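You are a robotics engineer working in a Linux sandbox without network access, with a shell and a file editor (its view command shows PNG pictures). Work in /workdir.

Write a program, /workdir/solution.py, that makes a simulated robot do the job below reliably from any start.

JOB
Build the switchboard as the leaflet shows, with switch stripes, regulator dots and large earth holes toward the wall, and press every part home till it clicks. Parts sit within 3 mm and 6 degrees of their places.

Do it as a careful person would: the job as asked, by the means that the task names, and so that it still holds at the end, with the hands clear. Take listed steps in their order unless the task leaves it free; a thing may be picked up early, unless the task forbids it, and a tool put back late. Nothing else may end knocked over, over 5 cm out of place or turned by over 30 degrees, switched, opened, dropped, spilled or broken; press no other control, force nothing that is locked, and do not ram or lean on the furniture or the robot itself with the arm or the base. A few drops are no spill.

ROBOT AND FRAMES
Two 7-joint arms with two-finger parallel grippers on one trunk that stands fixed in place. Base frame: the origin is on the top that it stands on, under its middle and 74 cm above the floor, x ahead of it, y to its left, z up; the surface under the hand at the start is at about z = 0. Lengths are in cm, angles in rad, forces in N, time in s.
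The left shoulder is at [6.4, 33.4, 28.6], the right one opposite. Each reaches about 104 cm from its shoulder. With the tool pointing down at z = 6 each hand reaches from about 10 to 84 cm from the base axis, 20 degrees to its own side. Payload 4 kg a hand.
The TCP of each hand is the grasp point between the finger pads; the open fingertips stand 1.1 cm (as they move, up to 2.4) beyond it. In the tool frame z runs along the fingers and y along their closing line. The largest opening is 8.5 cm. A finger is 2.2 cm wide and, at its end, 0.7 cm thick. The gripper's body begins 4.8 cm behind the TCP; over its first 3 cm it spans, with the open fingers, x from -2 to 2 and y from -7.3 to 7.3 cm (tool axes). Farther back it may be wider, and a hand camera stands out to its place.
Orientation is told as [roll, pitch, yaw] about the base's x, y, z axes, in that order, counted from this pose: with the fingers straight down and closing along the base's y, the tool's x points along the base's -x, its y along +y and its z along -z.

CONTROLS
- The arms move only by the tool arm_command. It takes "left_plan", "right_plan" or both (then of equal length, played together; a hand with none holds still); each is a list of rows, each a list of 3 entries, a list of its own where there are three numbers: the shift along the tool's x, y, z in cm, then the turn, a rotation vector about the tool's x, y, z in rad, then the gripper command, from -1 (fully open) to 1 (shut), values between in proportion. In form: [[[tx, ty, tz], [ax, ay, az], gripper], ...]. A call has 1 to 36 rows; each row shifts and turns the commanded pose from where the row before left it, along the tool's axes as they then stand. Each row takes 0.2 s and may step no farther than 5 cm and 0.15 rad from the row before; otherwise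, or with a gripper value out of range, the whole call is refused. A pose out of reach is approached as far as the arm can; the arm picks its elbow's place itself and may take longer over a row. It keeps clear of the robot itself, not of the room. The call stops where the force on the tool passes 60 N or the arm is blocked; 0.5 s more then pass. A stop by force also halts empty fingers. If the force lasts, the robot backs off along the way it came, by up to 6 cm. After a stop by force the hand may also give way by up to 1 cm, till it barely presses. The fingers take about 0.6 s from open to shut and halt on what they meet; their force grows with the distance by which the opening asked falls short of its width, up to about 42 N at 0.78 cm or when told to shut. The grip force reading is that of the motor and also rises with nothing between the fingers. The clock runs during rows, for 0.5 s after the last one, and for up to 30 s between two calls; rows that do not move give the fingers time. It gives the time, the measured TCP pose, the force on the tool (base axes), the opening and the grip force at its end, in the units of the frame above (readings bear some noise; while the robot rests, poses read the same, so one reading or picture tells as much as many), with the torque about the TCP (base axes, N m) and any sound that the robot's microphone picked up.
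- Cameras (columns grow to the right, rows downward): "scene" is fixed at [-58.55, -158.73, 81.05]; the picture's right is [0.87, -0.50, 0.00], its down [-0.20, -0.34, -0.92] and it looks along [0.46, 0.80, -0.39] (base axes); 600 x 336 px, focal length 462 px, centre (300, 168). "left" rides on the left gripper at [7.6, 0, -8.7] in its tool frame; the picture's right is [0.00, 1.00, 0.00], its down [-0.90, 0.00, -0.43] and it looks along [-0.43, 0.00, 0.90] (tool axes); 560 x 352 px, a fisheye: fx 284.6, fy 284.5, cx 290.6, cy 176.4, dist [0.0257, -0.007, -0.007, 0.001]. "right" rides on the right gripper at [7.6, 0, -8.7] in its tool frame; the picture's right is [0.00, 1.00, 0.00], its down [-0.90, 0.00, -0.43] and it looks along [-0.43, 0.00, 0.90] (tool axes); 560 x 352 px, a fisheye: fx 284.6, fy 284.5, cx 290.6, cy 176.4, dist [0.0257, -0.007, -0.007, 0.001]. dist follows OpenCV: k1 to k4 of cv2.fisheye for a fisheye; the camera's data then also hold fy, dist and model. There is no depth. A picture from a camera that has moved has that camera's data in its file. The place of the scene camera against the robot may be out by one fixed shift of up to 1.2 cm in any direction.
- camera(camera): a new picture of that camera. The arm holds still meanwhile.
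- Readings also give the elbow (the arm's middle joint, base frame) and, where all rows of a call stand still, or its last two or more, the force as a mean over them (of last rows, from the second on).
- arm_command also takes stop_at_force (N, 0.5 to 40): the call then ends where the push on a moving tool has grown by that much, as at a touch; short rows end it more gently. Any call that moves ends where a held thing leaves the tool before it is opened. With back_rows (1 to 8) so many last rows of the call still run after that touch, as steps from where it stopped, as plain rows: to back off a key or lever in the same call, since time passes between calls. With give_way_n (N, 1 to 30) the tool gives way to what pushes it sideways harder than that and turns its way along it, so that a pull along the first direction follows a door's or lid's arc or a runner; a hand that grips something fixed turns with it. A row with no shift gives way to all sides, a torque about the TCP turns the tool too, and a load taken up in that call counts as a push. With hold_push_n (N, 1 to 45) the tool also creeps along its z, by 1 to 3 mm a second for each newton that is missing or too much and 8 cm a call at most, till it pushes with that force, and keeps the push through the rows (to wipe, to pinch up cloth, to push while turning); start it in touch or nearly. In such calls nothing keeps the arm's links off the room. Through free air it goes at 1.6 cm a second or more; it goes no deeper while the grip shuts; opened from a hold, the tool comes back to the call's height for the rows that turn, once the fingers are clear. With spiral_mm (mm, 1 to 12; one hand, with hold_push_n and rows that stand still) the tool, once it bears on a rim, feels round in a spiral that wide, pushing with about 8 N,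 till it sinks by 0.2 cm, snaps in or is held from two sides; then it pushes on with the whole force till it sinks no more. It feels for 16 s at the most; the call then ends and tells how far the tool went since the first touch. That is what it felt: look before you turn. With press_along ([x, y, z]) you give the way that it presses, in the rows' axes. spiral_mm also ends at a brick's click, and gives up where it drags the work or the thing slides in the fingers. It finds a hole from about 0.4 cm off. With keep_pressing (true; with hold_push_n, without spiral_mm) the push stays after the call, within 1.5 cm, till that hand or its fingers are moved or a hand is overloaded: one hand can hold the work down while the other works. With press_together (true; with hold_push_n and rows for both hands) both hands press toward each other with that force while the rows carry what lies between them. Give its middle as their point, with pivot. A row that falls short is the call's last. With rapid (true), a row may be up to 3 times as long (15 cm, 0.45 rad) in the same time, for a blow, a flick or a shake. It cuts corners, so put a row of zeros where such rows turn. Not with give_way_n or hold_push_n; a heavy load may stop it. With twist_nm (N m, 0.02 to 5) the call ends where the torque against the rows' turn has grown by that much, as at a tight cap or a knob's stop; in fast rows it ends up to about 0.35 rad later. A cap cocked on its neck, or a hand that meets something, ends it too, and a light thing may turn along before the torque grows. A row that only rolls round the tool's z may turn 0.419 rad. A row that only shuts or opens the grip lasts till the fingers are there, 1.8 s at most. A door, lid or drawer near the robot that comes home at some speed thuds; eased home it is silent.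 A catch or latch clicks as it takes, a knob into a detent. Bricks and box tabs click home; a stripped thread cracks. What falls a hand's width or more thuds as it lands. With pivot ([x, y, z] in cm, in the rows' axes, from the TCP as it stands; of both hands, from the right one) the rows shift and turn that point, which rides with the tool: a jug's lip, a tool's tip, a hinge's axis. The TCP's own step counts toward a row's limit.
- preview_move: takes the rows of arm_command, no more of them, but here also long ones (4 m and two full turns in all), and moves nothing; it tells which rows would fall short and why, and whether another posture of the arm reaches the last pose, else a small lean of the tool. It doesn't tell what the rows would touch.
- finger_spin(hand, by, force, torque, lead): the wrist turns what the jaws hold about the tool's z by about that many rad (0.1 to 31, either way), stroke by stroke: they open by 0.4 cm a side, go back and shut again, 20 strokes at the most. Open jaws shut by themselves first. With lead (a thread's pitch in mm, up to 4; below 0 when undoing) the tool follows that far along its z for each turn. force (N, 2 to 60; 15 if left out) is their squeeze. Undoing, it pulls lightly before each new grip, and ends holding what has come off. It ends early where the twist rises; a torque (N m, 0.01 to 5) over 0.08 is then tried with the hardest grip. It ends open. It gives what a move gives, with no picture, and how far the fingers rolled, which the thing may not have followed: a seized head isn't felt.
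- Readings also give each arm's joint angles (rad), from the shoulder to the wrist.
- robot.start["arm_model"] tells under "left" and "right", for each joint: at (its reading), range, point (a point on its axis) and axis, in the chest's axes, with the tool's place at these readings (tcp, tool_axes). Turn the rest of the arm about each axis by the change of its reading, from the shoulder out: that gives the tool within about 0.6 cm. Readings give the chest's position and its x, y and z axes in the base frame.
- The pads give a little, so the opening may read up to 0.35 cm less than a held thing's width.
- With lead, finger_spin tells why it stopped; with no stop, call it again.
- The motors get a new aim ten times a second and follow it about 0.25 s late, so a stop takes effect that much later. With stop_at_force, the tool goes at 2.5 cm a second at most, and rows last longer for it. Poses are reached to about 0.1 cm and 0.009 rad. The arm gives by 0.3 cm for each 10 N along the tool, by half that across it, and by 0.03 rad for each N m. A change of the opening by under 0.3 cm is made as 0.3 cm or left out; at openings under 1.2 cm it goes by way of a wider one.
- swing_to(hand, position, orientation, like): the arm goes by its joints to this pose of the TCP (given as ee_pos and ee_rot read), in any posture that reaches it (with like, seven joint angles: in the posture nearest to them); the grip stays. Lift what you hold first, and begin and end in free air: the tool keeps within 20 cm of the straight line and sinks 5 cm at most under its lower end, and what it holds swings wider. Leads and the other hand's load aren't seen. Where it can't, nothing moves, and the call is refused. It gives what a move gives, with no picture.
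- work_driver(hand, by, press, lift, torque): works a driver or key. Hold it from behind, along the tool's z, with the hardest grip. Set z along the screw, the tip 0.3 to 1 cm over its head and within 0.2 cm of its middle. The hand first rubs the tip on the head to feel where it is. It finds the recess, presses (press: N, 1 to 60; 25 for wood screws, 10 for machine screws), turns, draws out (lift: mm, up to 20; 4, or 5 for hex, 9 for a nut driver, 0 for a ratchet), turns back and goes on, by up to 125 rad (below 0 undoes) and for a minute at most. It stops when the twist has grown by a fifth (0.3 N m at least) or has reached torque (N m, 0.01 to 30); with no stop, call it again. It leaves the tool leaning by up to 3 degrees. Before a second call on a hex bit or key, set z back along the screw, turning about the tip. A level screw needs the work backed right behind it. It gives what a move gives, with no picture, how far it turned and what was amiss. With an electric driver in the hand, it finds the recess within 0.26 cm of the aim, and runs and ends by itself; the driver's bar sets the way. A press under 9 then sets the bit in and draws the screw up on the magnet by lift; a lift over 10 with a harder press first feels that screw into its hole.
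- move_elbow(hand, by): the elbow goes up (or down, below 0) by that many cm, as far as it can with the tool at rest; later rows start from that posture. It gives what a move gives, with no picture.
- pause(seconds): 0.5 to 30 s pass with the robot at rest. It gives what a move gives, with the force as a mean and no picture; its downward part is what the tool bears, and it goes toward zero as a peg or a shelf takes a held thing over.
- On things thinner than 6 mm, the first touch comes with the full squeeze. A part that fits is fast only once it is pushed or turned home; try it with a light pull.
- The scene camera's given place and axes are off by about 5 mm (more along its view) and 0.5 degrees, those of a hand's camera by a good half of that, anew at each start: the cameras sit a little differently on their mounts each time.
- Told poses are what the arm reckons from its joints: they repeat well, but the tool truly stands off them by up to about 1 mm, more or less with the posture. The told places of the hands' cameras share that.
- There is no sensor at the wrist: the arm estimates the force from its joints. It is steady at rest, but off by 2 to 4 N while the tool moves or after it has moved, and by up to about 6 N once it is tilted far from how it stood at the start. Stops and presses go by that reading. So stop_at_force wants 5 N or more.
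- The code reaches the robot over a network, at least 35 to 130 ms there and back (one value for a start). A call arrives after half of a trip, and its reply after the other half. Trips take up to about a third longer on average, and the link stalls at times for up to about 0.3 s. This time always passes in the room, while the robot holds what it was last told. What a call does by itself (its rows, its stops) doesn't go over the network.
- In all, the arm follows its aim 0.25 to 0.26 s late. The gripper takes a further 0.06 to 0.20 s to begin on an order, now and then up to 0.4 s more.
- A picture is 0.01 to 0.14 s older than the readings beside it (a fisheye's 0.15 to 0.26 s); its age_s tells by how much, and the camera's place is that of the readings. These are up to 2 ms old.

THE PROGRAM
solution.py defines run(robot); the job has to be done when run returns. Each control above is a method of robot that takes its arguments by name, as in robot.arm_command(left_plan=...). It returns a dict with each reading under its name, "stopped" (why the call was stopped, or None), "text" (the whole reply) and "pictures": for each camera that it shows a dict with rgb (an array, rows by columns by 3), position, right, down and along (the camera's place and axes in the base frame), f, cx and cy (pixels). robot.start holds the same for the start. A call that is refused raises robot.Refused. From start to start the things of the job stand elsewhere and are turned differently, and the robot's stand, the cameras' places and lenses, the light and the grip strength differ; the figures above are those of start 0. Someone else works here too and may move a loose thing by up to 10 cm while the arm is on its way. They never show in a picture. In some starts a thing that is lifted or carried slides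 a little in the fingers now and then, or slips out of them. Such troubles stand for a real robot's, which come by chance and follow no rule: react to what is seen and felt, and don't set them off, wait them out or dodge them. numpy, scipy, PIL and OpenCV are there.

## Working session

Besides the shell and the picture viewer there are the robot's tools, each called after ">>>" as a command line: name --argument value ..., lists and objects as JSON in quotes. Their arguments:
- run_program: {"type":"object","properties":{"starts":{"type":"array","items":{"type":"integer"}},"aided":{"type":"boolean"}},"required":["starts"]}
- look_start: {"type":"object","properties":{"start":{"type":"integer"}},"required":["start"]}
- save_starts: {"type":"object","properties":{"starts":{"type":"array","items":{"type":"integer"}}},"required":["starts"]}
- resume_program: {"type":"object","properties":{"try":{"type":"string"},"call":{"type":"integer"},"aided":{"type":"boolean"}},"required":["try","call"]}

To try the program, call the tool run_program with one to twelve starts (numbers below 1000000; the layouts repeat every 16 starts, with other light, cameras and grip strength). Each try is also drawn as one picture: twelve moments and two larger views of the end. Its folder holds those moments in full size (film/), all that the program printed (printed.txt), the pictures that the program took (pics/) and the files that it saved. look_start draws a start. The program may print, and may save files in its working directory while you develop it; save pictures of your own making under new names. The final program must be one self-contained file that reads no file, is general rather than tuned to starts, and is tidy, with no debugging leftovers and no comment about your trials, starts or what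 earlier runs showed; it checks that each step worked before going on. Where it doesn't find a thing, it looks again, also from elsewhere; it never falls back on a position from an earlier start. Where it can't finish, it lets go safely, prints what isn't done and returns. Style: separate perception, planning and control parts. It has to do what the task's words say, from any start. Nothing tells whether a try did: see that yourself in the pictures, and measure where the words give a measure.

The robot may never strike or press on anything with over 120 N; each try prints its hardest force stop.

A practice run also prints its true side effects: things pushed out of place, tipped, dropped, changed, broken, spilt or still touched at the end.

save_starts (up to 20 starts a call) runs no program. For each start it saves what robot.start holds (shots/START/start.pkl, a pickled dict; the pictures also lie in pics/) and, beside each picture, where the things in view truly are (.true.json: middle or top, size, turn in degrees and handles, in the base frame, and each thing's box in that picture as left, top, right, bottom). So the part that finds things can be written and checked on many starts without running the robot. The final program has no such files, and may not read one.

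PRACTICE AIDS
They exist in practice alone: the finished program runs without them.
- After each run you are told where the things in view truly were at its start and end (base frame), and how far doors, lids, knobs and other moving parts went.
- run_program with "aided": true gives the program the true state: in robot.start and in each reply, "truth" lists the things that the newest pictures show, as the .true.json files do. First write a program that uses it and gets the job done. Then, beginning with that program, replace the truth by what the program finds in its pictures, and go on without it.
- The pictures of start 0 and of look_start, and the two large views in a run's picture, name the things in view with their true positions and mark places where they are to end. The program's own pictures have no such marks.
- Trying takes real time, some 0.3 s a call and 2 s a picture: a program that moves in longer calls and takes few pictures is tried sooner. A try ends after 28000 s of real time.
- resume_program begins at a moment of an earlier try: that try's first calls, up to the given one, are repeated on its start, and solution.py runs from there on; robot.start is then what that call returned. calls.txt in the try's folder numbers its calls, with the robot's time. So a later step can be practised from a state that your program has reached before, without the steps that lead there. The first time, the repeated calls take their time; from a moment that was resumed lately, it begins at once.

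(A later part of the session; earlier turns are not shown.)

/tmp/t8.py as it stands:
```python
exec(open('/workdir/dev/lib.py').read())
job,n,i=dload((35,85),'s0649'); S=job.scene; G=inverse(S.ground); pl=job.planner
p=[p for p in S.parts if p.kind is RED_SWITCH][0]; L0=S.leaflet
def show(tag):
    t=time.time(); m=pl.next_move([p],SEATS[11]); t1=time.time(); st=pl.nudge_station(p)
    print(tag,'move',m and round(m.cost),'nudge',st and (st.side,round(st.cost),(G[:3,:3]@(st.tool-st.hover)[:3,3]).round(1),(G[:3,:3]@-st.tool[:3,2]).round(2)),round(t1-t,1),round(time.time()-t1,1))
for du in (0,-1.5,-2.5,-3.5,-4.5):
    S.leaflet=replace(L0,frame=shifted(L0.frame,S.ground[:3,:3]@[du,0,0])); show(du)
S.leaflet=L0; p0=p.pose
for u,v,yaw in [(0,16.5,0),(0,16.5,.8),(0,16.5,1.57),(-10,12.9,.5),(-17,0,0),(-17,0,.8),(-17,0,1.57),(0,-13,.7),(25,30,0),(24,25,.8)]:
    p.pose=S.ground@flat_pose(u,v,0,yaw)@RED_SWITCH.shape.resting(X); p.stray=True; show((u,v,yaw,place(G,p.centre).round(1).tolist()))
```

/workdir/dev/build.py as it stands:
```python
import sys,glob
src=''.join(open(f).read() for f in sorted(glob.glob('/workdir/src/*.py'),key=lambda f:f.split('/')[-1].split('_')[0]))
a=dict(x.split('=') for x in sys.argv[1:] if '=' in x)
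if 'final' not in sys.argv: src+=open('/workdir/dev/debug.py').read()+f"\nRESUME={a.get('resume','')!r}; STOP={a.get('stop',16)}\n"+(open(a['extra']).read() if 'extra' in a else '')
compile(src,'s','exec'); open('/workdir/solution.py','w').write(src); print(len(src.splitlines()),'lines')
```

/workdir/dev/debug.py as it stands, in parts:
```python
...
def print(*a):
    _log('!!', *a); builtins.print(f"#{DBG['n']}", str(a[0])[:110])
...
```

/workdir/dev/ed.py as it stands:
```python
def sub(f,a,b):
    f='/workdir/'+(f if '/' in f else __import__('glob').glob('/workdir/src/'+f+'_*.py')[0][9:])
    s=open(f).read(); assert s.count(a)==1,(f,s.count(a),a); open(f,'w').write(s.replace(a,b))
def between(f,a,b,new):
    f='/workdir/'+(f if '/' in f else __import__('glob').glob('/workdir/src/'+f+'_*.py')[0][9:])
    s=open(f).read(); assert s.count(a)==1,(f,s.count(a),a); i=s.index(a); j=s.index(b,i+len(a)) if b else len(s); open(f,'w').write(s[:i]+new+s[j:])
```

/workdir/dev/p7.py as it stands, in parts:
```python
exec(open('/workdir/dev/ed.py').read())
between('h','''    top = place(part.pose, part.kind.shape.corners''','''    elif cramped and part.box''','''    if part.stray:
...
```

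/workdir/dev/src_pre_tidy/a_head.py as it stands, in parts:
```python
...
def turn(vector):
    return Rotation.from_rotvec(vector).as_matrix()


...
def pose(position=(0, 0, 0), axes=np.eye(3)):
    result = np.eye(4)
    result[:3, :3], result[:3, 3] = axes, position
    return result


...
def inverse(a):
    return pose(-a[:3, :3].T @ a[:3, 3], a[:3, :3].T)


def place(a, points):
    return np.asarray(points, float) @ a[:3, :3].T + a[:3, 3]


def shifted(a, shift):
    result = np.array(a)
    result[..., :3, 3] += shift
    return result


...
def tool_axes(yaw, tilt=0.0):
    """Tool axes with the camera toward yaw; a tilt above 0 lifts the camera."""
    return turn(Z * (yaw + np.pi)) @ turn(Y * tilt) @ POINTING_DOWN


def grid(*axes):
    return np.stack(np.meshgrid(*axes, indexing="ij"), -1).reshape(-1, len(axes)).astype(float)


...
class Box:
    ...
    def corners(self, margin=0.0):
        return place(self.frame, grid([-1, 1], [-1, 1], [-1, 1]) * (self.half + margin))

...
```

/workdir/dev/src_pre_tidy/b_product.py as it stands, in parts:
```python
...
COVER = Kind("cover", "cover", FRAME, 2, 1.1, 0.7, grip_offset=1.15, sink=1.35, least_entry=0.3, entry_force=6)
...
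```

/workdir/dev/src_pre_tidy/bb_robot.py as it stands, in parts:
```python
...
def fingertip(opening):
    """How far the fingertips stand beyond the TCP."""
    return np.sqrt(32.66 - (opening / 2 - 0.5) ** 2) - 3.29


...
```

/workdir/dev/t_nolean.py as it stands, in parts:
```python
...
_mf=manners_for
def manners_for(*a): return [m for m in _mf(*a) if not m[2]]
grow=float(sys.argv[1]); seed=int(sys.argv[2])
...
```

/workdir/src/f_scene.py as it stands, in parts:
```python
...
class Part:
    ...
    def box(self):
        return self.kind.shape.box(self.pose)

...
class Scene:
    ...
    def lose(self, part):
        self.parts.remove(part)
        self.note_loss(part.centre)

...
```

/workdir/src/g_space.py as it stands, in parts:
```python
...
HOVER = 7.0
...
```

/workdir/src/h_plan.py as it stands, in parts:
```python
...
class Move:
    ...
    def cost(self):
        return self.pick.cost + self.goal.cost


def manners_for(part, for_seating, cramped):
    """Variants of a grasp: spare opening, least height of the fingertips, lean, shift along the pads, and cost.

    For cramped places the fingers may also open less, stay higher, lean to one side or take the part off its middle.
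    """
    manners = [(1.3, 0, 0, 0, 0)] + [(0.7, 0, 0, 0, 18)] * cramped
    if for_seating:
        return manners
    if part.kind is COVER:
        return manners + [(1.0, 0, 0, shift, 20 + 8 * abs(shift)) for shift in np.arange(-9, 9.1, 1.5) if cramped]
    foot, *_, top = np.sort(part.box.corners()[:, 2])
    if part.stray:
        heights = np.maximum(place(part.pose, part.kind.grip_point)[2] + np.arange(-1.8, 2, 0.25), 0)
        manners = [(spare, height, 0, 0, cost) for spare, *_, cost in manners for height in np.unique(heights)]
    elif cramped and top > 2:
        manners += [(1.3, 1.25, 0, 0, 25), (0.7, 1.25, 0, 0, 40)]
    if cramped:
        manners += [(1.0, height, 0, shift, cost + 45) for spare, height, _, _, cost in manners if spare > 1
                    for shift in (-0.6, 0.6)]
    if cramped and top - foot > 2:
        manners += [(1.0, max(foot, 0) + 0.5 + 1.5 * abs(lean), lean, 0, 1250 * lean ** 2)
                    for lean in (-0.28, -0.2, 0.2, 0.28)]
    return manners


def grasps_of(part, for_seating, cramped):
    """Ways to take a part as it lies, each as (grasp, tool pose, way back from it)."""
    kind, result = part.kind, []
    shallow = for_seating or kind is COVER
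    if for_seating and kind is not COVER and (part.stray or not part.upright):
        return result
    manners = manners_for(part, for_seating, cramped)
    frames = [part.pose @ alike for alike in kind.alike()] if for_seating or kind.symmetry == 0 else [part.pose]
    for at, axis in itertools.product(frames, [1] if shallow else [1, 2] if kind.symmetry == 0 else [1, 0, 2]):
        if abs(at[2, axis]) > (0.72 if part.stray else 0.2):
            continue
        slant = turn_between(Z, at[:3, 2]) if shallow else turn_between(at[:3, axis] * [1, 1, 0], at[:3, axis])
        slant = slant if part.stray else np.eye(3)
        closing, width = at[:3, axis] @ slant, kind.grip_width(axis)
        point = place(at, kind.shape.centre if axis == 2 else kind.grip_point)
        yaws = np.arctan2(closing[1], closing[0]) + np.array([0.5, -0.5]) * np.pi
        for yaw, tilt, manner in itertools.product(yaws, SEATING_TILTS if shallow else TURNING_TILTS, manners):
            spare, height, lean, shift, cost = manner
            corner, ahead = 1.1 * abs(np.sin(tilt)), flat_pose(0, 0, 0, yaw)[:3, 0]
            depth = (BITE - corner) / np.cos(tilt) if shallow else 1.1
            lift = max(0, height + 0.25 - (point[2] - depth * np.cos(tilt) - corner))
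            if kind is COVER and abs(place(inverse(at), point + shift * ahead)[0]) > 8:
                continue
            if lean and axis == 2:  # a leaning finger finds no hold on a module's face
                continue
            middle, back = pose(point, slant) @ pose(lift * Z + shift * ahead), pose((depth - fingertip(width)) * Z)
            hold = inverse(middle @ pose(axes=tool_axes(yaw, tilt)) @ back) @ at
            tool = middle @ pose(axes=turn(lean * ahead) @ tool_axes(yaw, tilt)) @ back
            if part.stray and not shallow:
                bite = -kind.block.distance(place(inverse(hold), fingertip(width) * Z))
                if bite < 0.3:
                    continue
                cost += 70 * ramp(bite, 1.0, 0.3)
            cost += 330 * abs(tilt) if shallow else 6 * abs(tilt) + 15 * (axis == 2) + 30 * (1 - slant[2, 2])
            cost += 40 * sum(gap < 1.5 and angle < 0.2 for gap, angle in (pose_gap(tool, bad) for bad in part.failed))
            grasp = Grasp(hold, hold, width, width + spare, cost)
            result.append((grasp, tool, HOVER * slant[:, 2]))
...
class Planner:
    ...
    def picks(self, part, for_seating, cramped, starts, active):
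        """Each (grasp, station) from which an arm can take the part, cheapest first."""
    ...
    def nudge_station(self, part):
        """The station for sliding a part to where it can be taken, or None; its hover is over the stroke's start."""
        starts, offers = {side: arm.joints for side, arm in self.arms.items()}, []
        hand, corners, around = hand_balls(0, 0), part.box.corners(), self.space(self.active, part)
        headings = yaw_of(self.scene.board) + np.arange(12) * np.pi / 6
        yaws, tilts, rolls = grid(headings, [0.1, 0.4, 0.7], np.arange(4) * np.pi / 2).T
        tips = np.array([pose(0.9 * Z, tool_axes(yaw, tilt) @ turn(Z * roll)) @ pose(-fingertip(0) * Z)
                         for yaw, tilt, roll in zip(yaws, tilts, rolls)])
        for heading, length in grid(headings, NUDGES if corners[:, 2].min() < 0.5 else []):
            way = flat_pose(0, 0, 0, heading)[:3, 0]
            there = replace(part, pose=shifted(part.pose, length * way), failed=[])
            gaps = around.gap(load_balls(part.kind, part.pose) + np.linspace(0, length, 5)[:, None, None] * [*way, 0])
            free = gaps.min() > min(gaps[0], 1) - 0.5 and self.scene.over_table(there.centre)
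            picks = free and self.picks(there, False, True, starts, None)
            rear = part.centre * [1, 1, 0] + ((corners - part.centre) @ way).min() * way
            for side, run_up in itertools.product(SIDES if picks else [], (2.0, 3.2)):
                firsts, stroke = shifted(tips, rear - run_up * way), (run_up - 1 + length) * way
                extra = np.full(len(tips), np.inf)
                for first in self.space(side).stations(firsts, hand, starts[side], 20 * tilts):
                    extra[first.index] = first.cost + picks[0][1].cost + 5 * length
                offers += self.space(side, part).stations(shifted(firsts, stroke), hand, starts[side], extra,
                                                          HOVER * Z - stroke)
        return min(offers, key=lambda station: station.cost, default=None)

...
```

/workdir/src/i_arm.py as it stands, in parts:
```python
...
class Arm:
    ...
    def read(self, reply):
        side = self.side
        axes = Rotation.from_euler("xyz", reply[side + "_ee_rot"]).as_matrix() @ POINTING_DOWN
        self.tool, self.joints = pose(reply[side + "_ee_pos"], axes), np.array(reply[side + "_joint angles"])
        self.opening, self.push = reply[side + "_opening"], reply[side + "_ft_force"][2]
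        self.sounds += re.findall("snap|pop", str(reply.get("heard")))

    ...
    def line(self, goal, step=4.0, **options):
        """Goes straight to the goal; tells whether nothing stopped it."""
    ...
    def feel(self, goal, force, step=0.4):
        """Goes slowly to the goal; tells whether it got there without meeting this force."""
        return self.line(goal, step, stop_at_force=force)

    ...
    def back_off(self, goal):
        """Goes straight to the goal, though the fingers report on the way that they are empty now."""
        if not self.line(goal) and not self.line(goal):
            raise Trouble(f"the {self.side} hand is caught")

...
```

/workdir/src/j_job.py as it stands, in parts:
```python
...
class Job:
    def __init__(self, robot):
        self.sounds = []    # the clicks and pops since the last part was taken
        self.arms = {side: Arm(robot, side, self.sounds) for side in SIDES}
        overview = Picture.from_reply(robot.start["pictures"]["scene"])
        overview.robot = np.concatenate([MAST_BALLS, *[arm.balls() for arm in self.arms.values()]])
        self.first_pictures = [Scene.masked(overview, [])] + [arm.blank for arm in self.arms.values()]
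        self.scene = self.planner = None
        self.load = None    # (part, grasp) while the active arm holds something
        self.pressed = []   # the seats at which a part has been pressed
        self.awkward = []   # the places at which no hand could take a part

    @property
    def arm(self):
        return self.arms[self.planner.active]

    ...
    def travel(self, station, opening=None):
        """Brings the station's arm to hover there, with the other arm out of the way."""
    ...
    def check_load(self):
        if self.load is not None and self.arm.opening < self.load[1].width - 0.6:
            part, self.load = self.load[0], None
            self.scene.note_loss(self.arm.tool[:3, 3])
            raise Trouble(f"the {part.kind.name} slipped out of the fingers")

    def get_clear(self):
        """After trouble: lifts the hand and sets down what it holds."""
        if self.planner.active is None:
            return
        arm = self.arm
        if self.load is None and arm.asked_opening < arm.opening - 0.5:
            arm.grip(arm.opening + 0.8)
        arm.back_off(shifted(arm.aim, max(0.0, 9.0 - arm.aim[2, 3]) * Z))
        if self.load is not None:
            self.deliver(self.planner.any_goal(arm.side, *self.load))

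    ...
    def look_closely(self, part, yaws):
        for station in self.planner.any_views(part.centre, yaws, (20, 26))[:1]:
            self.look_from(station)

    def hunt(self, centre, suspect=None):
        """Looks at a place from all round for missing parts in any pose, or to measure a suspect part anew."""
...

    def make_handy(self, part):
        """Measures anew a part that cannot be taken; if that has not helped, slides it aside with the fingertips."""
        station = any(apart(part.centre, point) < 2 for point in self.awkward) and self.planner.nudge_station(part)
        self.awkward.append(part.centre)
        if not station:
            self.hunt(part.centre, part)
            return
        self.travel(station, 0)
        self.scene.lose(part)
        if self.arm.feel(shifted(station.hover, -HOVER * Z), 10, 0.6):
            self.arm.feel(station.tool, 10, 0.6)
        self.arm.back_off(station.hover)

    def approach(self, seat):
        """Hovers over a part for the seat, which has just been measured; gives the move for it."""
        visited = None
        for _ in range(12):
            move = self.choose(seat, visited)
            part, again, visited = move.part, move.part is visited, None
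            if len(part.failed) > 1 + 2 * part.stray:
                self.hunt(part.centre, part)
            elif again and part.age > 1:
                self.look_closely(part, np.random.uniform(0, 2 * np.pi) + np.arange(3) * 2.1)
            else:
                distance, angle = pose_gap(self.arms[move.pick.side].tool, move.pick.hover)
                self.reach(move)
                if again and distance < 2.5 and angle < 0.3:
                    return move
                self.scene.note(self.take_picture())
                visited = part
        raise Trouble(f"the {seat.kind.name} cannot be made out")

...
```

```bash
cd /workdir; grep -H -E "take .* w (4.5/5.[25]|2.2/[23].[92]|3.4/4.[14]|2.8/3.[58])" runs/02[12]*/log.txt runs/03[58]*/log.txt | sed -E 's/runs.0([0-9]+)_start([0-9]+).log.txt: *[0-9.]+ /\1 \2 /; s/doubt.*->/->/' | awk '{print $2%16, $0}' | sort -n | cut -c1-130
```

```text
0 38 96 #295 take r white switch at [24.89 14.33  1.14] up 0.07 tilt -28 w 4.5/5.5 cost 100 -> [35.89 13.67] 58 
3 21 51 #1003 take r cover at [ 50.09 -28.8    5.96] up 1.00 tilt -5 w 2.8/3.8 cost 300 -> [ 54.54 -62.13] 0 | true switchboard d=
3 21 51 #413 take r white switch at [ 39.82 -49.7    1.16] up 0.07 tilt -28 w 4.5/5.5 cost 103 -> [ 39.06 -57.62] 58 | true white 
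3 21 51 #671 take r blank at [ 16.83 -25.59   1.06] up 0.07 tilt 58 w 4.5/5.2 cost 102 -> [ 37.87 -44.87] -28 | true grey blank  d
5 22 53 #262 take l white switch at [64.34 55.49  1.09] up 0.07 tilt -28 w 4.5/5.5 cost 109 -> [54.84 61.63] 58 | true white switc
5 22 53 #618 take l red switch at [87.26 25.4   1.06] up 0.07 tilt -28 w 4.5/5.5 cost 177 -> [51.12 62.95] -28 | true red switch  
5 35 85 #314 take l white switch at [64.46 55.39  1.08] up 0.07 tilt -28 w 4.5/5.5 cost 109 -> [55.86 60.61] 58 
5 35 85 #656 take l red switch at [87.17 25.34  1.06] up 0.07 tilt -28 w 4.5/5.5 cost 169 -> [53.59 60.55] -28 
5 38 101 #265 take l white switch at [64.31 55.49  1.11] up 0.07 tilt -28 w 4.5/5.5 cost 109 -> [53.02 60.43] 58 
5 38 101 #615 take l red switch at [87.29 25.33  1.07] up 0.07 tilt -28 w 4.5/5.5 cost 172 -> [53.58 60.39] -28 
5 38 101 #636 take l red switch at [89.87 24.78  1.1 ] up 0.07 tilt 28 w 3.4/4.4 cost 174 -> [66.42 50.7 ] 28 
5 38 101 #652 take l red switch at [89.76 22.13  1.08] up 0.07 tilt 28 w 3.4/4.4 cost 246 -> [68.11 50.7 ] 28 
5 38 101 #669 take l red switch at [86.38 25.29  1.1 ] up 0.07 tilt 20 w 3.4/4.4 cost 169 -> [66.42 50.7 ] 20 
8 21 40 #413 take l white switch at [32.02 -1.23  1.56] up -1.00 tilt -35 w 4.5/5.5 cost 162 -> [61.45 38.09] 59 | true white swit
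8 21 40 #489 take l white switch at [10.02  0.81  1.12] up 0.07 tilt 52 w 4.5/5.5 cost 254 -> [ -1.4 -14.8] 52 | true white switc 
8 21 40 #919 take l red switch at [20.67 32.72  1.51] up -1.00 tilt -42 w 4.5/5.5 cost 130 -> [52.89 35.96] 52 | true red switch  
10 21 42 #609 take r red switch at [ 55.04 -73.67   1.1 ] up 0.07 tilt -28 w 4.5/5.5 cost 96 -> [ 50.93 -29.28] 58 | true red swit
10 22 58 #573 take r blank at [ 71.29 -62.97   1.13] up 0.07 tilt -28 w 4.5/5.5 cost 110 -> [ 58.42 -46.27] 58 | true grey blank  
10 22 58 #617 take r red switch at [ 55.   -73.7    1.09] up 0.07 tilt -28 w 4.5/5.5 cost 98 -> [ 44.87 -69.86] 58 | true red swit
10 38 90 #546 take r blank at [ 71.31 -62.95   1.11] up 0.07 tilt -28 w 4.5/5.5 cost 114 -> [ 59.45 -38.47] 58 
10 38 90 #590 take r red switch at [ 55.03 -73.67   1.1 ] up 0.07 tilt -28 w 4.5/5.5 cost 98 -> [ 38.11 -68.07] 58 
11 21 43 #917 take r cover at [ 49.75 -27.61   6.61] up 1.00 tilt -2 w 2.8/3.8 cost 290 -> [ 55.39 -62.18] 0 | true switchboard d=
11 22 59 #442 take r red switch at [35.97  3.43  1.09] up 0.07 tilt -28 w 4.5/5.5 cost 112 -> [22.01 11.86] 58 | true red switch  
12 21 44 #965 take r cover at [ 51.04 -29.38   6.48] up 1.00 tilt -2 w 2.8/3.8 cost 291 -> [ 51.51 -62.08] 0 | true switchboard d=
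14 22 62 #276 take r white switch at [31.15 19.24  1.06] up 0.07 tilt -28 w 4.5/5.5 cost 105 -> [ 40.22 -47.43] 58 | true white sw
15 21 47 #759 take r blank at [ 21.47 -40.61   1.06] up 0.07 tilt -42 w 4.5/5.2 cost 90 -> [ 39.52 -46.83] 44 | true grey blank  d
```

```bash
cd /workdir; python - <<'E'
exec(open('/workdir/dev/ed.py').read())
between('h','def manners_for(','def grasps_of','''def manners_for(part, for_seating, cramped):
    """Variants of a grasp: spare opening, least height of the fingertips, shift along the pads, and cost.

    For cramped places the fingers may also open less, stay higher or take the part off its middle.
    """
    manners = [(1.3, 0, 0, 0)] + [(0.7, 0, 0, 18)] * cramped
    if for_seating:
        return manners
    if part.kind is COVER:
        return manners + [(1.0, 0, shift, 20 + 8 * abs(shift)) for shift in np.arange(-9, 9.1, 1.5) if cramped]
    if part.stray:
        heights = np.maximum(place(part.pose, part.kind.grip_point)[2] + np.arange(-1.8, 2, 0.25), 0)
        manners = [(spare, height, 0, cost) for spare, *_, cost in manners for height in np.unique(heights)]
    elif cramped and part.box.corners()[:, 2].max() > 2:
        manners += [(1.3, 1.25, 0, 25), (0.7, 1.25, 0, 40)]
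    if cramped:
        manners += [(1.0, height, shift, cost + 45) for spare, height, _, cost in manners if spare > 1
                    for shift in (-0.6, 0.6)]
    return manners


''')
sub('h','spare, height, lean, shift, cost = manner','spare, height, shift, cost = manner')
sub('h','''            if lean and axis == 2:  # a leaning finger finds no hold on a module's face
                continue
''','')
sub('h','''            middle, back = pose(point, slant) @ pose(lift * Z + shift * ahead), pose((depth - fingertip(width)) * Z)
            hold = inverse(middle @ pose(axes=tool_axes(yaw, tilt)) @ back) @ at
            tool = middle @ pose(axes=turn(lean * ahead) @ tool_axes(yaw, tilt)) @ back
''','''            middle = pose(point, slant) @ pose(lift * Z + shift * ahead, tool_axes(yaw, tilt))
            tool = middle @ pose((depth - fingertip(width)) * Z)
            hold = inverse(tool) @ at
''')
sub('h','''grid(headings, [0.1, 0.4, 0.7], np.arange(4) * np.pi / 2).T
        tips = np.array([pose(0.9 * Z, tool_axes(yaw, tilt)''','''grid(headings, [0.1, 0.4, 0.65, 0.85], np.arange(4) * np.pi / 2).T
        tips = np.array([pose((0.5 + 0.7 * tilt) * Z, tool_axes(yaw, tilt)''')
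sub('h','first.cost + picks[0][1].cost + 5 * length','first.cost + picks[0][1].cost + 400 / len(picks) + 5 * length')
sub('j','''        self.awkward = []   # the places at which no hand could take a part
''','')
between('j','    def make_handy(self, part):','    def approach','''    def make_handy(self, part):
        """Slides a part that cannot be taken aside with the fingertips, or else measures it anew from all round."""
        if part.age > 1 and not part.stray:
            self.look_closely(part, np.arange(12) * np.pi / 6)
        station = part in self.scene.parts and self.planner.nudge_station(part)
        if not station:
            self.hunt(part.centre, part)
            return
        self.travel(station, 0)
        self.scene.lose(part)
        if self.arm.feel(shifted(station.hover, -HOVER * Z), 10, 0.6):
            self.arm.feel(station.tool, 10, 0.6)
        self.arm.back_off(station.hover)

''')
sub('j','''        arm.back_off(shifted(arm.aim, max(0.0, 9.0 - arm.aim[2, 3]) * Z))
''','''        arm.back_off(shifted(arm.aim, max(0.0, 9.0 - arm.aim[2, 3]) * Z))
        self.check_load()
''')
sub('i','if not self.line(goal) and not self.line(goal):','if not any(self.line(goal) for _ in range(3)):')
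E
grep -n -B1 "^class Part" src/f_scene.py; awk 'length>120{print FILENAME": "FNR}' src/*.py
sed -i 's/^_mf=manners_for.*//; s/^def manners_for.*//' dev/t_nolean.py; python /tmp/t8.py | head -5
export OMP_NUM_THREADS=1; A="0 1 2 3 4 5 6 7 8 9 10 11 12 13 14 15"; (timeout 520 sh -c "python dev/t_nolean.py 0.2 6 $A; python dev/t_nolean.py 0.7 4 5 11 13 0" > /tmp/a.txt 2>&1 & timeout 520 sh -c "python dev/t_nolean.py 0.9 7 $A; python dev/t_nolean.py 1.6 3 5 11 13 0" > /tmp/b.txt 2>&1; wait); cat /tmp/a.txt /tmp/b.txt | grep -E '@|TROUBLE|LOOP|Error' | grep -v '^10' | cut -c1-300; cat /tmp/a.txt /tmp/b.txt | wc -l; grep -E '^10.*(!!|TROUBLE|LOOP)' /tmp/a.txt /tmp/b.txt
```

```text
128-@dataclass(eq=False)
129:class Part:
0 move None nudge ('left', 83, array([-4.3,  2.5, -7. ]), array([-0.  , -0.61,  0.8 ])) 0.5 3.8
-1.5 move None nudge ('left', 108, array([-4.3,  2.5, -7. ]), array([-0.  , -0.75,  0.66])) 0.5 3.0
-2.5 move None nudge None 0.5 2.6
-3.5 move None nudge None 0.4 2.1
-4.5 move None nudge None 0.4 2.0
5 31 17 s nudge red switch@[91. 26.] [5. 1.] 85
5 31 18 s nudge red switch@[91. 26.] [5. 1.] 111
13 30 16 s r white switch@[ 31. -28.] t-28 l0>T(73/151)
5 31 17 s nudge red switch@[91. 26.] [5. 1.] 143
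11 30 28 s l red switch@[  8. -17.] t-10 l0>S(58/100)
5 31 17 s nudge red switch@[96. 28.] [10.  3.] 151
11 31 30 s l red switch@[  8. -17.] t-10 l0>S(58/100)
40
```

```bash
cd /workdir && ls src dev runs | head -150 && wc -l src/*.py && python dev/build.py && python -c "import ast;ast.parse(open('solution.py').read());print('ok')"
```

```text
dev:
base.py
boards.pkl
boards2.pkl
build.py
conf.py
conf2.py
crop.py
crops.py
debug.py
ed.py
exp.py
holds.py
ident.py
leaflets.pkl
lg.sh
lib.py
measure_board.py
mont.py
mount0.pkl
mv.py
offline.sh
p1.py
p2.py
p3.py
p4.py
p5.py
p6.py
p7.py
pole.py
pole2.py
ref3.pkl
seehold.py
solution_019.py
solution_022.py
solution_025.py
solution_034.py
src_019
src_pre_tidy
stats.npy
stats.py
sw.py
sx.py
t1.py
t10.py
t11.py
t2.py
t20.py
t21.py
t22.py
t23.py
t24.py
t3.py
t30.py
t31.py
t32.py
t33.py
t34.py
t35.py
t4.py
t5.py
t6.py
t7.py
t8.py
t9.py
t_bear.py
t_find.py
t_margin.py
t_nolean.py
x_bear.py
x_cross.py
x_cross2.py
x_drop.py
x_lean28.py
x_nolean.py
x_nudge.py

runs:
002_start1
003_start0
004_start0
005_start0
006_start0
007_start0
008_start0
009_start0
010_start0
011_start0
011_start1
012_start1
013_start1
014_start1
015_start0
015_start1
016_start0
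016_start1
016_start2
016_start3
016_start4
016_start7
017_start10
017_start11
017_start12
017_start13
017_start14
017_start15
017_start5
017_start6
017_start8
017_start9
018_start16
018_start17
018_start18
018_start19
018_start20
018_start21
018_start22
018_start23
018_start24
018_start25
018_start26
018_start27
019_start28
019_start29
019_start30
019_start31
019_start32
019_start33
019_start34
019_start35
019_start36
019_start37
019_start38
019_start39
020_start31
021_start40
021_start41
021_start42
021_start43
021_start44
021_start45
021_start46
021_start47
021_start48
021_start49
021_start50
021_start51
022_start52
022_start53
022_start54
   135 src/a_head.py
   223 src/b_product.py
   136 src/bb_robot.py
   158 src/c_picture.py
   140 src/d_fit.py
   164 src/e_sight.py
   112 src/ee_stray.py
   537 src/f_scene.py
   165 src/g_space.py
   363 src/h_plan.py
   110 src/i_arm.py
   468 src/j_job.py
  2711 total
2826 lines
ok
```

```bash
cd /workdir && cat src/j_job.py
```

```text
# ======================================================================================
# The job
# ======================================================================================

HARDEST_PRESS = 52.0


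class Job:
    def __init__(self, robot):
        self.sounds = []    # the clicks and pops since the last part was taken
        self.arms = {side: Arm(robot, side, self.sounds) for side in SIDES}
        overview = Picture.from_reply(robot.start["pictures"]["scene"])
        overview.robot = np.concatenate([MAST_BALLS, *[arm.balls() for arm in self.arms.values()]])
        self.first_pictures = [Scene.masked(overview, [])] + [arm.blank for arm in self.arms.values()]
        self.scene = self.planner = None
        self.load = None    # (part, grasp) while the active arm holds something
        self.pressed = []   # the seats at which a part has been pressed

    @property
    def arm(self):
        return self.arms[self.planner.active]

    @property
    def clicked(self):
        return self.sounds[-1:] == ["snap"]

    def build(self):
        self.find_bearings()
        for arm in sorted(self.arms.values(), key=lambda arm: -apart(arm.kinematics.shoulder, self.scene.board[:3, 3])):
            self.retry(self.measure_board, arm.side)
            self.retry(self.survey, [arm.side], 250)
        for seat in SEATS:
            self.retry(self.fill, seat, attempts=10)

    def retry(self, step, *arguments, attempts=3):
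        for attempt in range(attempts):
            try:
                if attempt:
                    self.get_clear()
                return step(*arguments)
            except (Trouble, ValueError, LookupError) as trouble:   # the last two: a picture that nothing fits
                if attempt == attempts - 1:
                    raise
                print(f"Trying again, since {trouble}.")

    def finish(self):
        """Lets go of what is held, and takes both hands away."""
        if self.planner is None or self.planner.active is None:
            return
        try:
            self.get_clear()
        except Trouble:
            self.let_go()
        for side in SIDES:
            self.retry(self.park, side)

    # ---- getting about

    def follow(self, arm, goal, hand, tool=None):
        route = self.planner.route(arm.side, goal, hand, self.load is not None)
        for joints in route:
            before, done = arm.joints, arm.swing(joints, tool if joints is route[-1] else None)
            self.check_load()
            if not done:
                self.planner.note_bump(arm.side)
                arm.swing(before)
                raise Trouble(f"the {arm.side} arm was stopped on its way")

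    def park(self, side):
        arm, goal = self.arms[side], self.planner.parked[side]
        if pose_gap(arm.tool, arm.kinematics.forward(goal)[2])[0] > 1.5:
            self.follow(arm, goal, hand_balls(arm.opening, arm.opening))

    def travel(self, station, opening=None):
        """Brings the station's arm to hover there, with the other arm out of the way."""
        self.park(next(side for side in SIDES if side != station.side))
        self.planner.active = station.side
        arm = self.arm
        if opening is not None:
            arm.grip(opening)
        hand = hand_balls(arm.opening, arm.opening)
        if self.load is not None:
            hand = np.concatenate([hand, load_balls(self.load[0].kind, self.load[1].hold)])
        distance, angle = pose_gap(arm.aim, station.hover)
        if distance < 2.5 and angle < 0.3 and np.abs(arm.joints - station.joints).max() < 0.5:
            arm.back_off(station.hover)
            self.check_load()
        else:
            self.follow(arm, station.joints, hand, station.hover)

    def check_load(self):
        if self.load is not None and self.arm.opening < self.load[1].width - 0.6:
            part, self.load = self.load[0], None
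            self.scene.note_loss(self.arm.tool[:3, 3])
            raise Trouble(f"the {part.kind.name} slipped out of the fingers")

    def get_clear(self):
        """After trouble: lifts the hand and sets down what it holds."""
        if self.planner.active is None:
            return
        arm = self.arm
        if self.load is None and arm.asked_opening < arm.opening - 0.5:
            arm.grip(arm.opening + 0.8)
        arm.back_off(shifted(arm.aim, max(0.0, 9.0 - arm.aim[2, 3]) * Z))
        self.check_load()
        if self.load is not None:
            self.deliver(self.planner.any_goal(arm.side, *self.load))

    def let_go(self):
        """Sets the load down on whatever is under it."""
        arm, above = self.arm, self.arm.aim
        if self.load is not None:
            arm.feel(shifted(above, (2.5 - above[2, 3]) * Z), 8, 1.5)
            self.load = None
            arm.grip(min(arm.opening + 1, WIDEST))
            arm.back_off(above)

    # ---- looking

    def take_picture(self):
        picture = self.arm.look()
        other = next(arm for arm in self.arms.values() if arm is not self.arm)
        picture.robot = np.concatenate([MAST_BALLS, other.balls(), self.arm.balls()[:20]])
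        return picture

    def look_from(self, station):
        self.travel(station, WIDEST)
        picture = self.take_picture()
        self.scene.note_leaflet(picture)
        self.scene.note(picture)
        return picture

    def find_bearings(self):
        """Finds the board, the leaflet and the wall, from higher up if the first pictures do not show them."""
        pictures = self.first_pictures
        for attempt in range(4):
            board, strength = find_board(pictures)
            if strength > 1.0:
                break
            for arm in self.arms.values():
                arm.line(shifted(arm.aim, (12 if attempt == 0 else 0) * Z))
                arm.line(arm.aim @ flat_pose(0, 0, 0, -1.3 * np.sign(arm.joints[6]) * arm.kinematics.signs[6]))
                pictures.append(arm.look())
        else:
            raise Trouble("the board is not to be seen")
        self.lay_out(track_board(pictures[1:], find_board(pictures, facing_wall(board, pictures))[0]))

    def lay_out(self, board, active=None):
        """Begins the map of the table around this board."""
        self.scene = Scene(board)
        for picture in self.first_pictures:
            self.scene.note_from_afar(picture)
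        for picture in self.first_pictures[1:]:
            self.scene.note_cover(picture)
        self.planner = Planner(self.scene, self.arms, active)

    def all_round(self, views):
        """Yields a station for each of four headings, the nearest first; views(yaw) gives those for one heading."""
        headings = list(yaw_of(self.scene.board) + np.arange(4) * np.pi / 2)
        while headings:
            offers = [views(yaw) for yaw in headings]
            best = int(np.argmin([stations[0].cost if stations else np.inf for stations in offers]))
            headings.pop(best)
            yield from offers[best][:1]

    def round_about(self, point):
        return self.all_round(lambda yaw: self.planner.any_views(point, [yaw - 0.35, yaw, yaw + 0.35], (24, 29, 36)))

    def measure_board(self, side):
        """Looks at the empty board from all round; that gives its place and the camera's own error."""
        arm, pictures = self.arms[side], []
        for station in self.all_round(lambda yaw: self.planner.board_views(side, yaw)):
            self.travel(station, WIDEST)
            pictures.append(self.take_picture())
            arm.back_off(station.tool)
            pictures.append(self.take_picture())
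            arm.back_off(station.hover)
        if len(pictures) < 4:
            raise Trouble(f"the {side} hand cannot look at the board")
        board, correction, fit = calibrate(pictures, find_board(pictures, self.scene.board)[0])
        if fit < 0.75:
            raise Trouble("the board's edges are not clear")
        distance, angle = pose_gap(board, self.scene.board)
        if distance > 1.5 or angle > 0.02:
            self.lay_out(board, side)
        scene = self.scene
        scene.board = scene.boards[side] = board
        arm.mount = arm.mount @ correction
        for picture in pictures:
            picture.frame = picture.frame @ correction
            scene.note_leaflet(picture)
        for picture in pictures[::2]:
            scene.note(picture)

    def survey(self, sides, least_area):
        """Looks for missing parts as long as a view shows this many square cm that are unsearched."""
        for _ in range(20):
            if not self.scene.missing():
                break
            station, area = self.planner.best_survey(sides)
            if area < least_area:
                break
            self.look_from(station)

    def look_closely(self, part, yaws):
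        for station in self.planner.any_views(part.centre, yaws, (20, 26))[:1]:
            self.look_from(station)

    def hunt(self, centre, suspect=None):
        """Looks at a place from all round for missing parts in any pose, or to measure a suspect part anew."""
        scene, pictures, stations = self.scene, [], self.round_about(centre)
        while (suspect or scene.missing()) and (station := next(stations, None)):
            pictures.append(self.look_from(station))
        if suspect in scene.parts:
            scene.parts.remove(suspect)
            scene.search_again(centre, 5)
        if len(pictures) > 1:
            scene.note_strays(pictures, centre)

    def account(self):
        """Seeks whatever is missing, first around the places where parts were lost."""
        scene = self.scene
        for loss in scene.losses[:4]:
            for centre in scene.haunts(loss):
                self.hunt(centre)
        scene.losses.clear()
        self.survey(SIDES, 10)

    def inspect(self, kind):
        """Looks again at the faces of the parts that might be of this kind."""
        scene = self.scene
        doubtful = [part for part in scene.parts if kind in part.doubts]
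        for part in sorted(doubtful, key=lambda part: (scene.spare(part.kind) <= 0, part.doubts[kind])):
            if kind in scene.missing():
                self.look_closely(part, np.arctan2(*part.pose[1::-1, 2]) + np.linspace(-0.8, 0.8, 5))

    def search_everywhere(self):
        scene = self.scene
        scene.puzzles.clear()
        scene.parts = [part for part in scene.parts if part.stray or part.kind is COVER]
        scene.search_again(scene.board[:3, 3], 60)
        self.survey(SIDES, 3)
        for centre in scene.haunts(scene.board[:3, 3]) + scene.chief_puzzles():
            self.hunt(centre)

    def parts_for(self, seat):
        """The loose parts of the seat's kind, the handiest first; searches for one if none is known."""
        def known():
            return [part for part in self.scene.parts if part.kind is seat.kind]

        for search in [self.account] + [lambda: self.inspect(seat.kind), self.search_everywhere] * 2:
            if not known():
                search()
        if not known():
            raise DeadEnd(f"no {seat.kind.name} is to be found")
        return sorted(known(), key=lambda part: (not part.upright, apart(part.centre, self.arm.tool[:3, 3])))

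    # ---- working

    def fill(self, seat):
        """Brings a part to the seat, by way of the table where it has to be turned or handed over."""
        scene = self.scene
        for _ in range(8):
            self.account()
            fallen = scene.fallen_into(seat)
            if fallen and seat not in self.pressed:
                scene.parts.remove(fallen)
                self.sounds.clear()
            else:
                move = self.approach(seat)
                self.take(move)
                if not self.deliver(move.goal):
                    continue
            self.pressed.append(seat)
            scene.losses.append(seat.pose(scene.board)[:3, 3])   # until it is known to be home
            self.retry(self.press, seat, attempts=2)
            scene.losses.pop()
            scene.seated.append(seat)
            return
        raise Trouble(f"the {seat.kind.name} does not come to stand upright")

    def choose(self, seat, preferred):
        """The next move for the seat. Strays on the board go first, and so does the cover if it is in the way."""
        scene, parts = self.scene, self.parts_for(seat)
        strays = [part for part in scene.parts if part.stray and (part in parts or scene.on_board(part))]
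        over = [part for part in scene.parts if part.kind is COVER and part.box.distance(parts[0].centre) < 2]
        for group in ([part for part in strays + parts + over if part is preferred], strays, parts, over):
            move = self.planner.next_move(group, seat)
            if move:
                return move
        self.make_handy(parts[0])
        raise Trouble(f"no hand could take a {seat.kind.name}")

    def make_handy(self, part):
        """Slides a part that cannot be taken aside with the fingertips, or else measures it anew from all round."""
        if part.age > 1 and not part.stray:
            self.look_closely(part, np.arange(12) * np.pi / 6)
        station = part in self.scene.parts and self.planner.nudge_station(part)
        if not station:
            self.hunt(part.centre, part)
            return
        self.travel(station, 0)
        self.scene.lose(part)
        if self.arm.feel(shifted(station.hover, -HOVER * Z), 10, 0.6):
            self.arm.feel(station.tool, 10, 0.6)
        self.arm.back_off(station.hover)

    def approach(self, seat):
        """Hovers over a part for the seat, which has just been measured; gives the move for it."""
        visited = None
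        for _ in range(12):
            move = self.choose(seat, visited)
            part, again, visited = move.part, move.part is visited, None
            if len(part.failed) > 1 + 2 * part.stray:
                self.hunt(part.centre, part)
            elif again and part.age > 1:
                self.look_closely(part, np.random.uniform(0, 2 * np.pi) + np.arange(3) * 2.1)
            else:
                distance, angle = pose_gap(self.arms[move.pick.side].tool, move.pick.hover)
                self.reach(move)
                if again and distance < 2.5 and angle < 0.3:
                    return move
                self.scene.note(self.take_picture())
                visited = part
        raise Trouble(f"the {seat.kind.name} cannot be made out")

    def reach(self, move):
        try:
            self.travel(move.pick, move.grasp.opening)
        except Trouble:
            move.part.failed.append(move.pick.tool)
            raise

    def take(self, move):
        arm, part, grasp = self.arm, move.part, move.grasp
        part.failed.append(move.pick.tool)
        part.age = 99
        if not arm.feel(move.pick.tool, 10, 0.6):
            arm.back_off(move.pick.hover)
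            raise Trouble(f"the fingers met something at the {part.kind.name}")
        for opening in [grasp.width - 0.9] * (grasp.width > 2.1) + [0]:
            arm.grip(opening)
            if abs(arm.opening - grasp.width) > 0.45:
                arm.grip(grasp.opening)
                arm.back_off(move.pick.hover)
                raise Trouble(f"the fingers did not get the {part.kind.name}")
        self.scene.parts.remove(part)
        self.load = part, grasp
        self.sounds.clear()
        arm.back_off(move.pick.hover)
        self.check_load()

    def deliver(self, goal):
        """Carries the load to its goal and lets go of it there; tells whether that is its seat."""
        part, entries = self.load[0], 0
        for _ in range(5):
            self.travel(goal.station)
            if not self.see_load() and goal.seating:
                raise Trouble(f"the {part.kind.name} does not show between the fingers as it should")
            arm, grasp = self.arm, self.load[1]
            exact = self.planner.goal_at(arm.side, part, grasp, goal.target, goal.seating, arm.joints)
            if exact is None:
                goal = self.planner.any_goal(arm.side, part, grasp)
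            elif pose_gap(exact.station.hover, arm.tool)[1] > 0.3:
                goal = exact
            elif not goal.seating:
                self.stand(exact)
                return False
            elif self.insert(exact):
                return True
            elif (entries := entries + 1) == 2:
                self.scene.losses.append(goal.target[:3, 3])   # a missing part may lie there
                break
        raise Trouble(f"the {part.kind.name} does not go into its place")

    def see_load(self):
        """Measures how the load sits between the fingers; tells whether it showed clearly."""
        (part, grasp), picture, tool = self.load, self.take_picture(), self.arm.tool
        self.check_load()
        hold, fit = measure_hold(picture, tool, part.kind, grasp.meant)
        clear = fit > (0.15 if part.kind.shape.smooth else 0.4)
        if clear:
            self.load = part, replace(grasp, hold=hold)
        picture.hide([part.kind.shape.box(tool @ self.load[1].hold)], 0.4)
        if part.kind is not COVER:
            self.scene.note(picture)
        return clear

    def stand(self, goal):
        arm, (part, grasp), station = self.arm, self.load, goal.station
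        self.travel(station)
        for force in (6, 9):
            arm.feel(shifted(station.tool, -0.2 * Z), force, 0.5)
            self.check_load()
            if arm.tool[2, 3] < station.tool[2, 3] + 0.6:
                break
        if arm.tool[2, 3] > station.tool[2, 3] + grasp.slack:
            self.scene.distrust(goal.target[:3, 3])
            self.load = part, replace(grasp, slack=grasp.slack + 0.8)   # or it hangs lower than it looks
            arm.back_off(station.hover)
            raise Trouble(f"the {part.kind.name} met something on its way down")
        arm.ease()
        self.load = None
        self.scene.parts.append(Part(part.kind, goal.target, part.doubts))
        arm.grip(grasp.opening)
        arm.back_off(station.hover)

    def insert(self, goal):
        """Pushes the held part into its seat and lets go; if it does not enter, lifts it again and says so."""
        arm, (part, grasp) = self.arm, self.load
        kind, home = part.kind, goal.target @ inverse(grasp.hold)
        tips = lowest(carried(home, hand_balls(grasp.width, grasp.width))) - self.scene.board[2, 3]
        self.travel(goal.station)
        if arm.feel(shifted(home, (kind.sink + 0.9) * Z), 10, 0.6):
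            arm.feel(shifted(home, max(0.0, 0.1 - tips) * Z), kind.entry_force, 0.25)
        self.check_load()
        if kind.sink - kind.least_entry < arm.tool[2, 3] - home[2, 3] < kind.sink + 0.3:
            arm.seek(10)
            self.check_load()
        if arm.tool[2, 3] - home[2, 3] > kind.sink - kind.least_entry:
            arm.back_off(goal.station.hover)
            return False
        arm.ease()
        self.load = None
        arm.grip(grasp.width + 0.8)
        arm.back_off(shifted(goal.station.hover, 0.5 * Z))
        return True

    def press(self, seat):
        """Presses the part with the fingertips until it clicks."""
        kind = seat.kind
        station, home = self.planner.press_station(seat)
        self.travel(station, kind.press_opening)
        arm = self.arm
        if arm.feel(shifted(home, (kind.sink + 0.3) * Z), 12, 0.6):
            arm.feel(shifted(home, -0.7 * Z), 22, 0.25)
        for _ in range(14):
            if self.clicked or arm.push > HARDEST_PRESS or arm.tool[2, 3] > home[2, 3] + kind.sink - 0.3:
                break
            arm.line(shifted(arm.aim, -0.3 * Z))
        arm.back_off(shifted(station.hover, 2 * Z))
        arm.grip(WIDEST)
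        if not self.clicked:
            raise Trouble(f"the {kind.name} did not click home")
        self.check_seat(seat)

    def check_seat(self, seat):
        """Makes sure that a picture shows the part in its place."""
        for station in itertools.chain([None], self.round_about(seat.pose(self.scene.board)[:3, 3])):
            if station:
                self.travel(station, WIDEST)
            if shows_seated(self.take_picture(), seat.kind, seat.pose(self.scene.boards[self.arm.side])):
                return
        raise Trouble(f"the {seat.kind.name} does not show in its place")


def run(robot):
    np.random.seed(0)
    job = Job(robot)
    for step in (job.build, job.finish):
        try:
            step()
        except Exception as trouble:   # whatever ends the work, the hands still have to let go and clear off
            print(f"Stopped, since {trouble}.")
    undone = [seat.kind.name for seat in SEATS if job.scene is None or seat not in job.scene.seated]
    print("Not fitted: " + ", ".join(undone) if undone else "The switchboard is built.")
```

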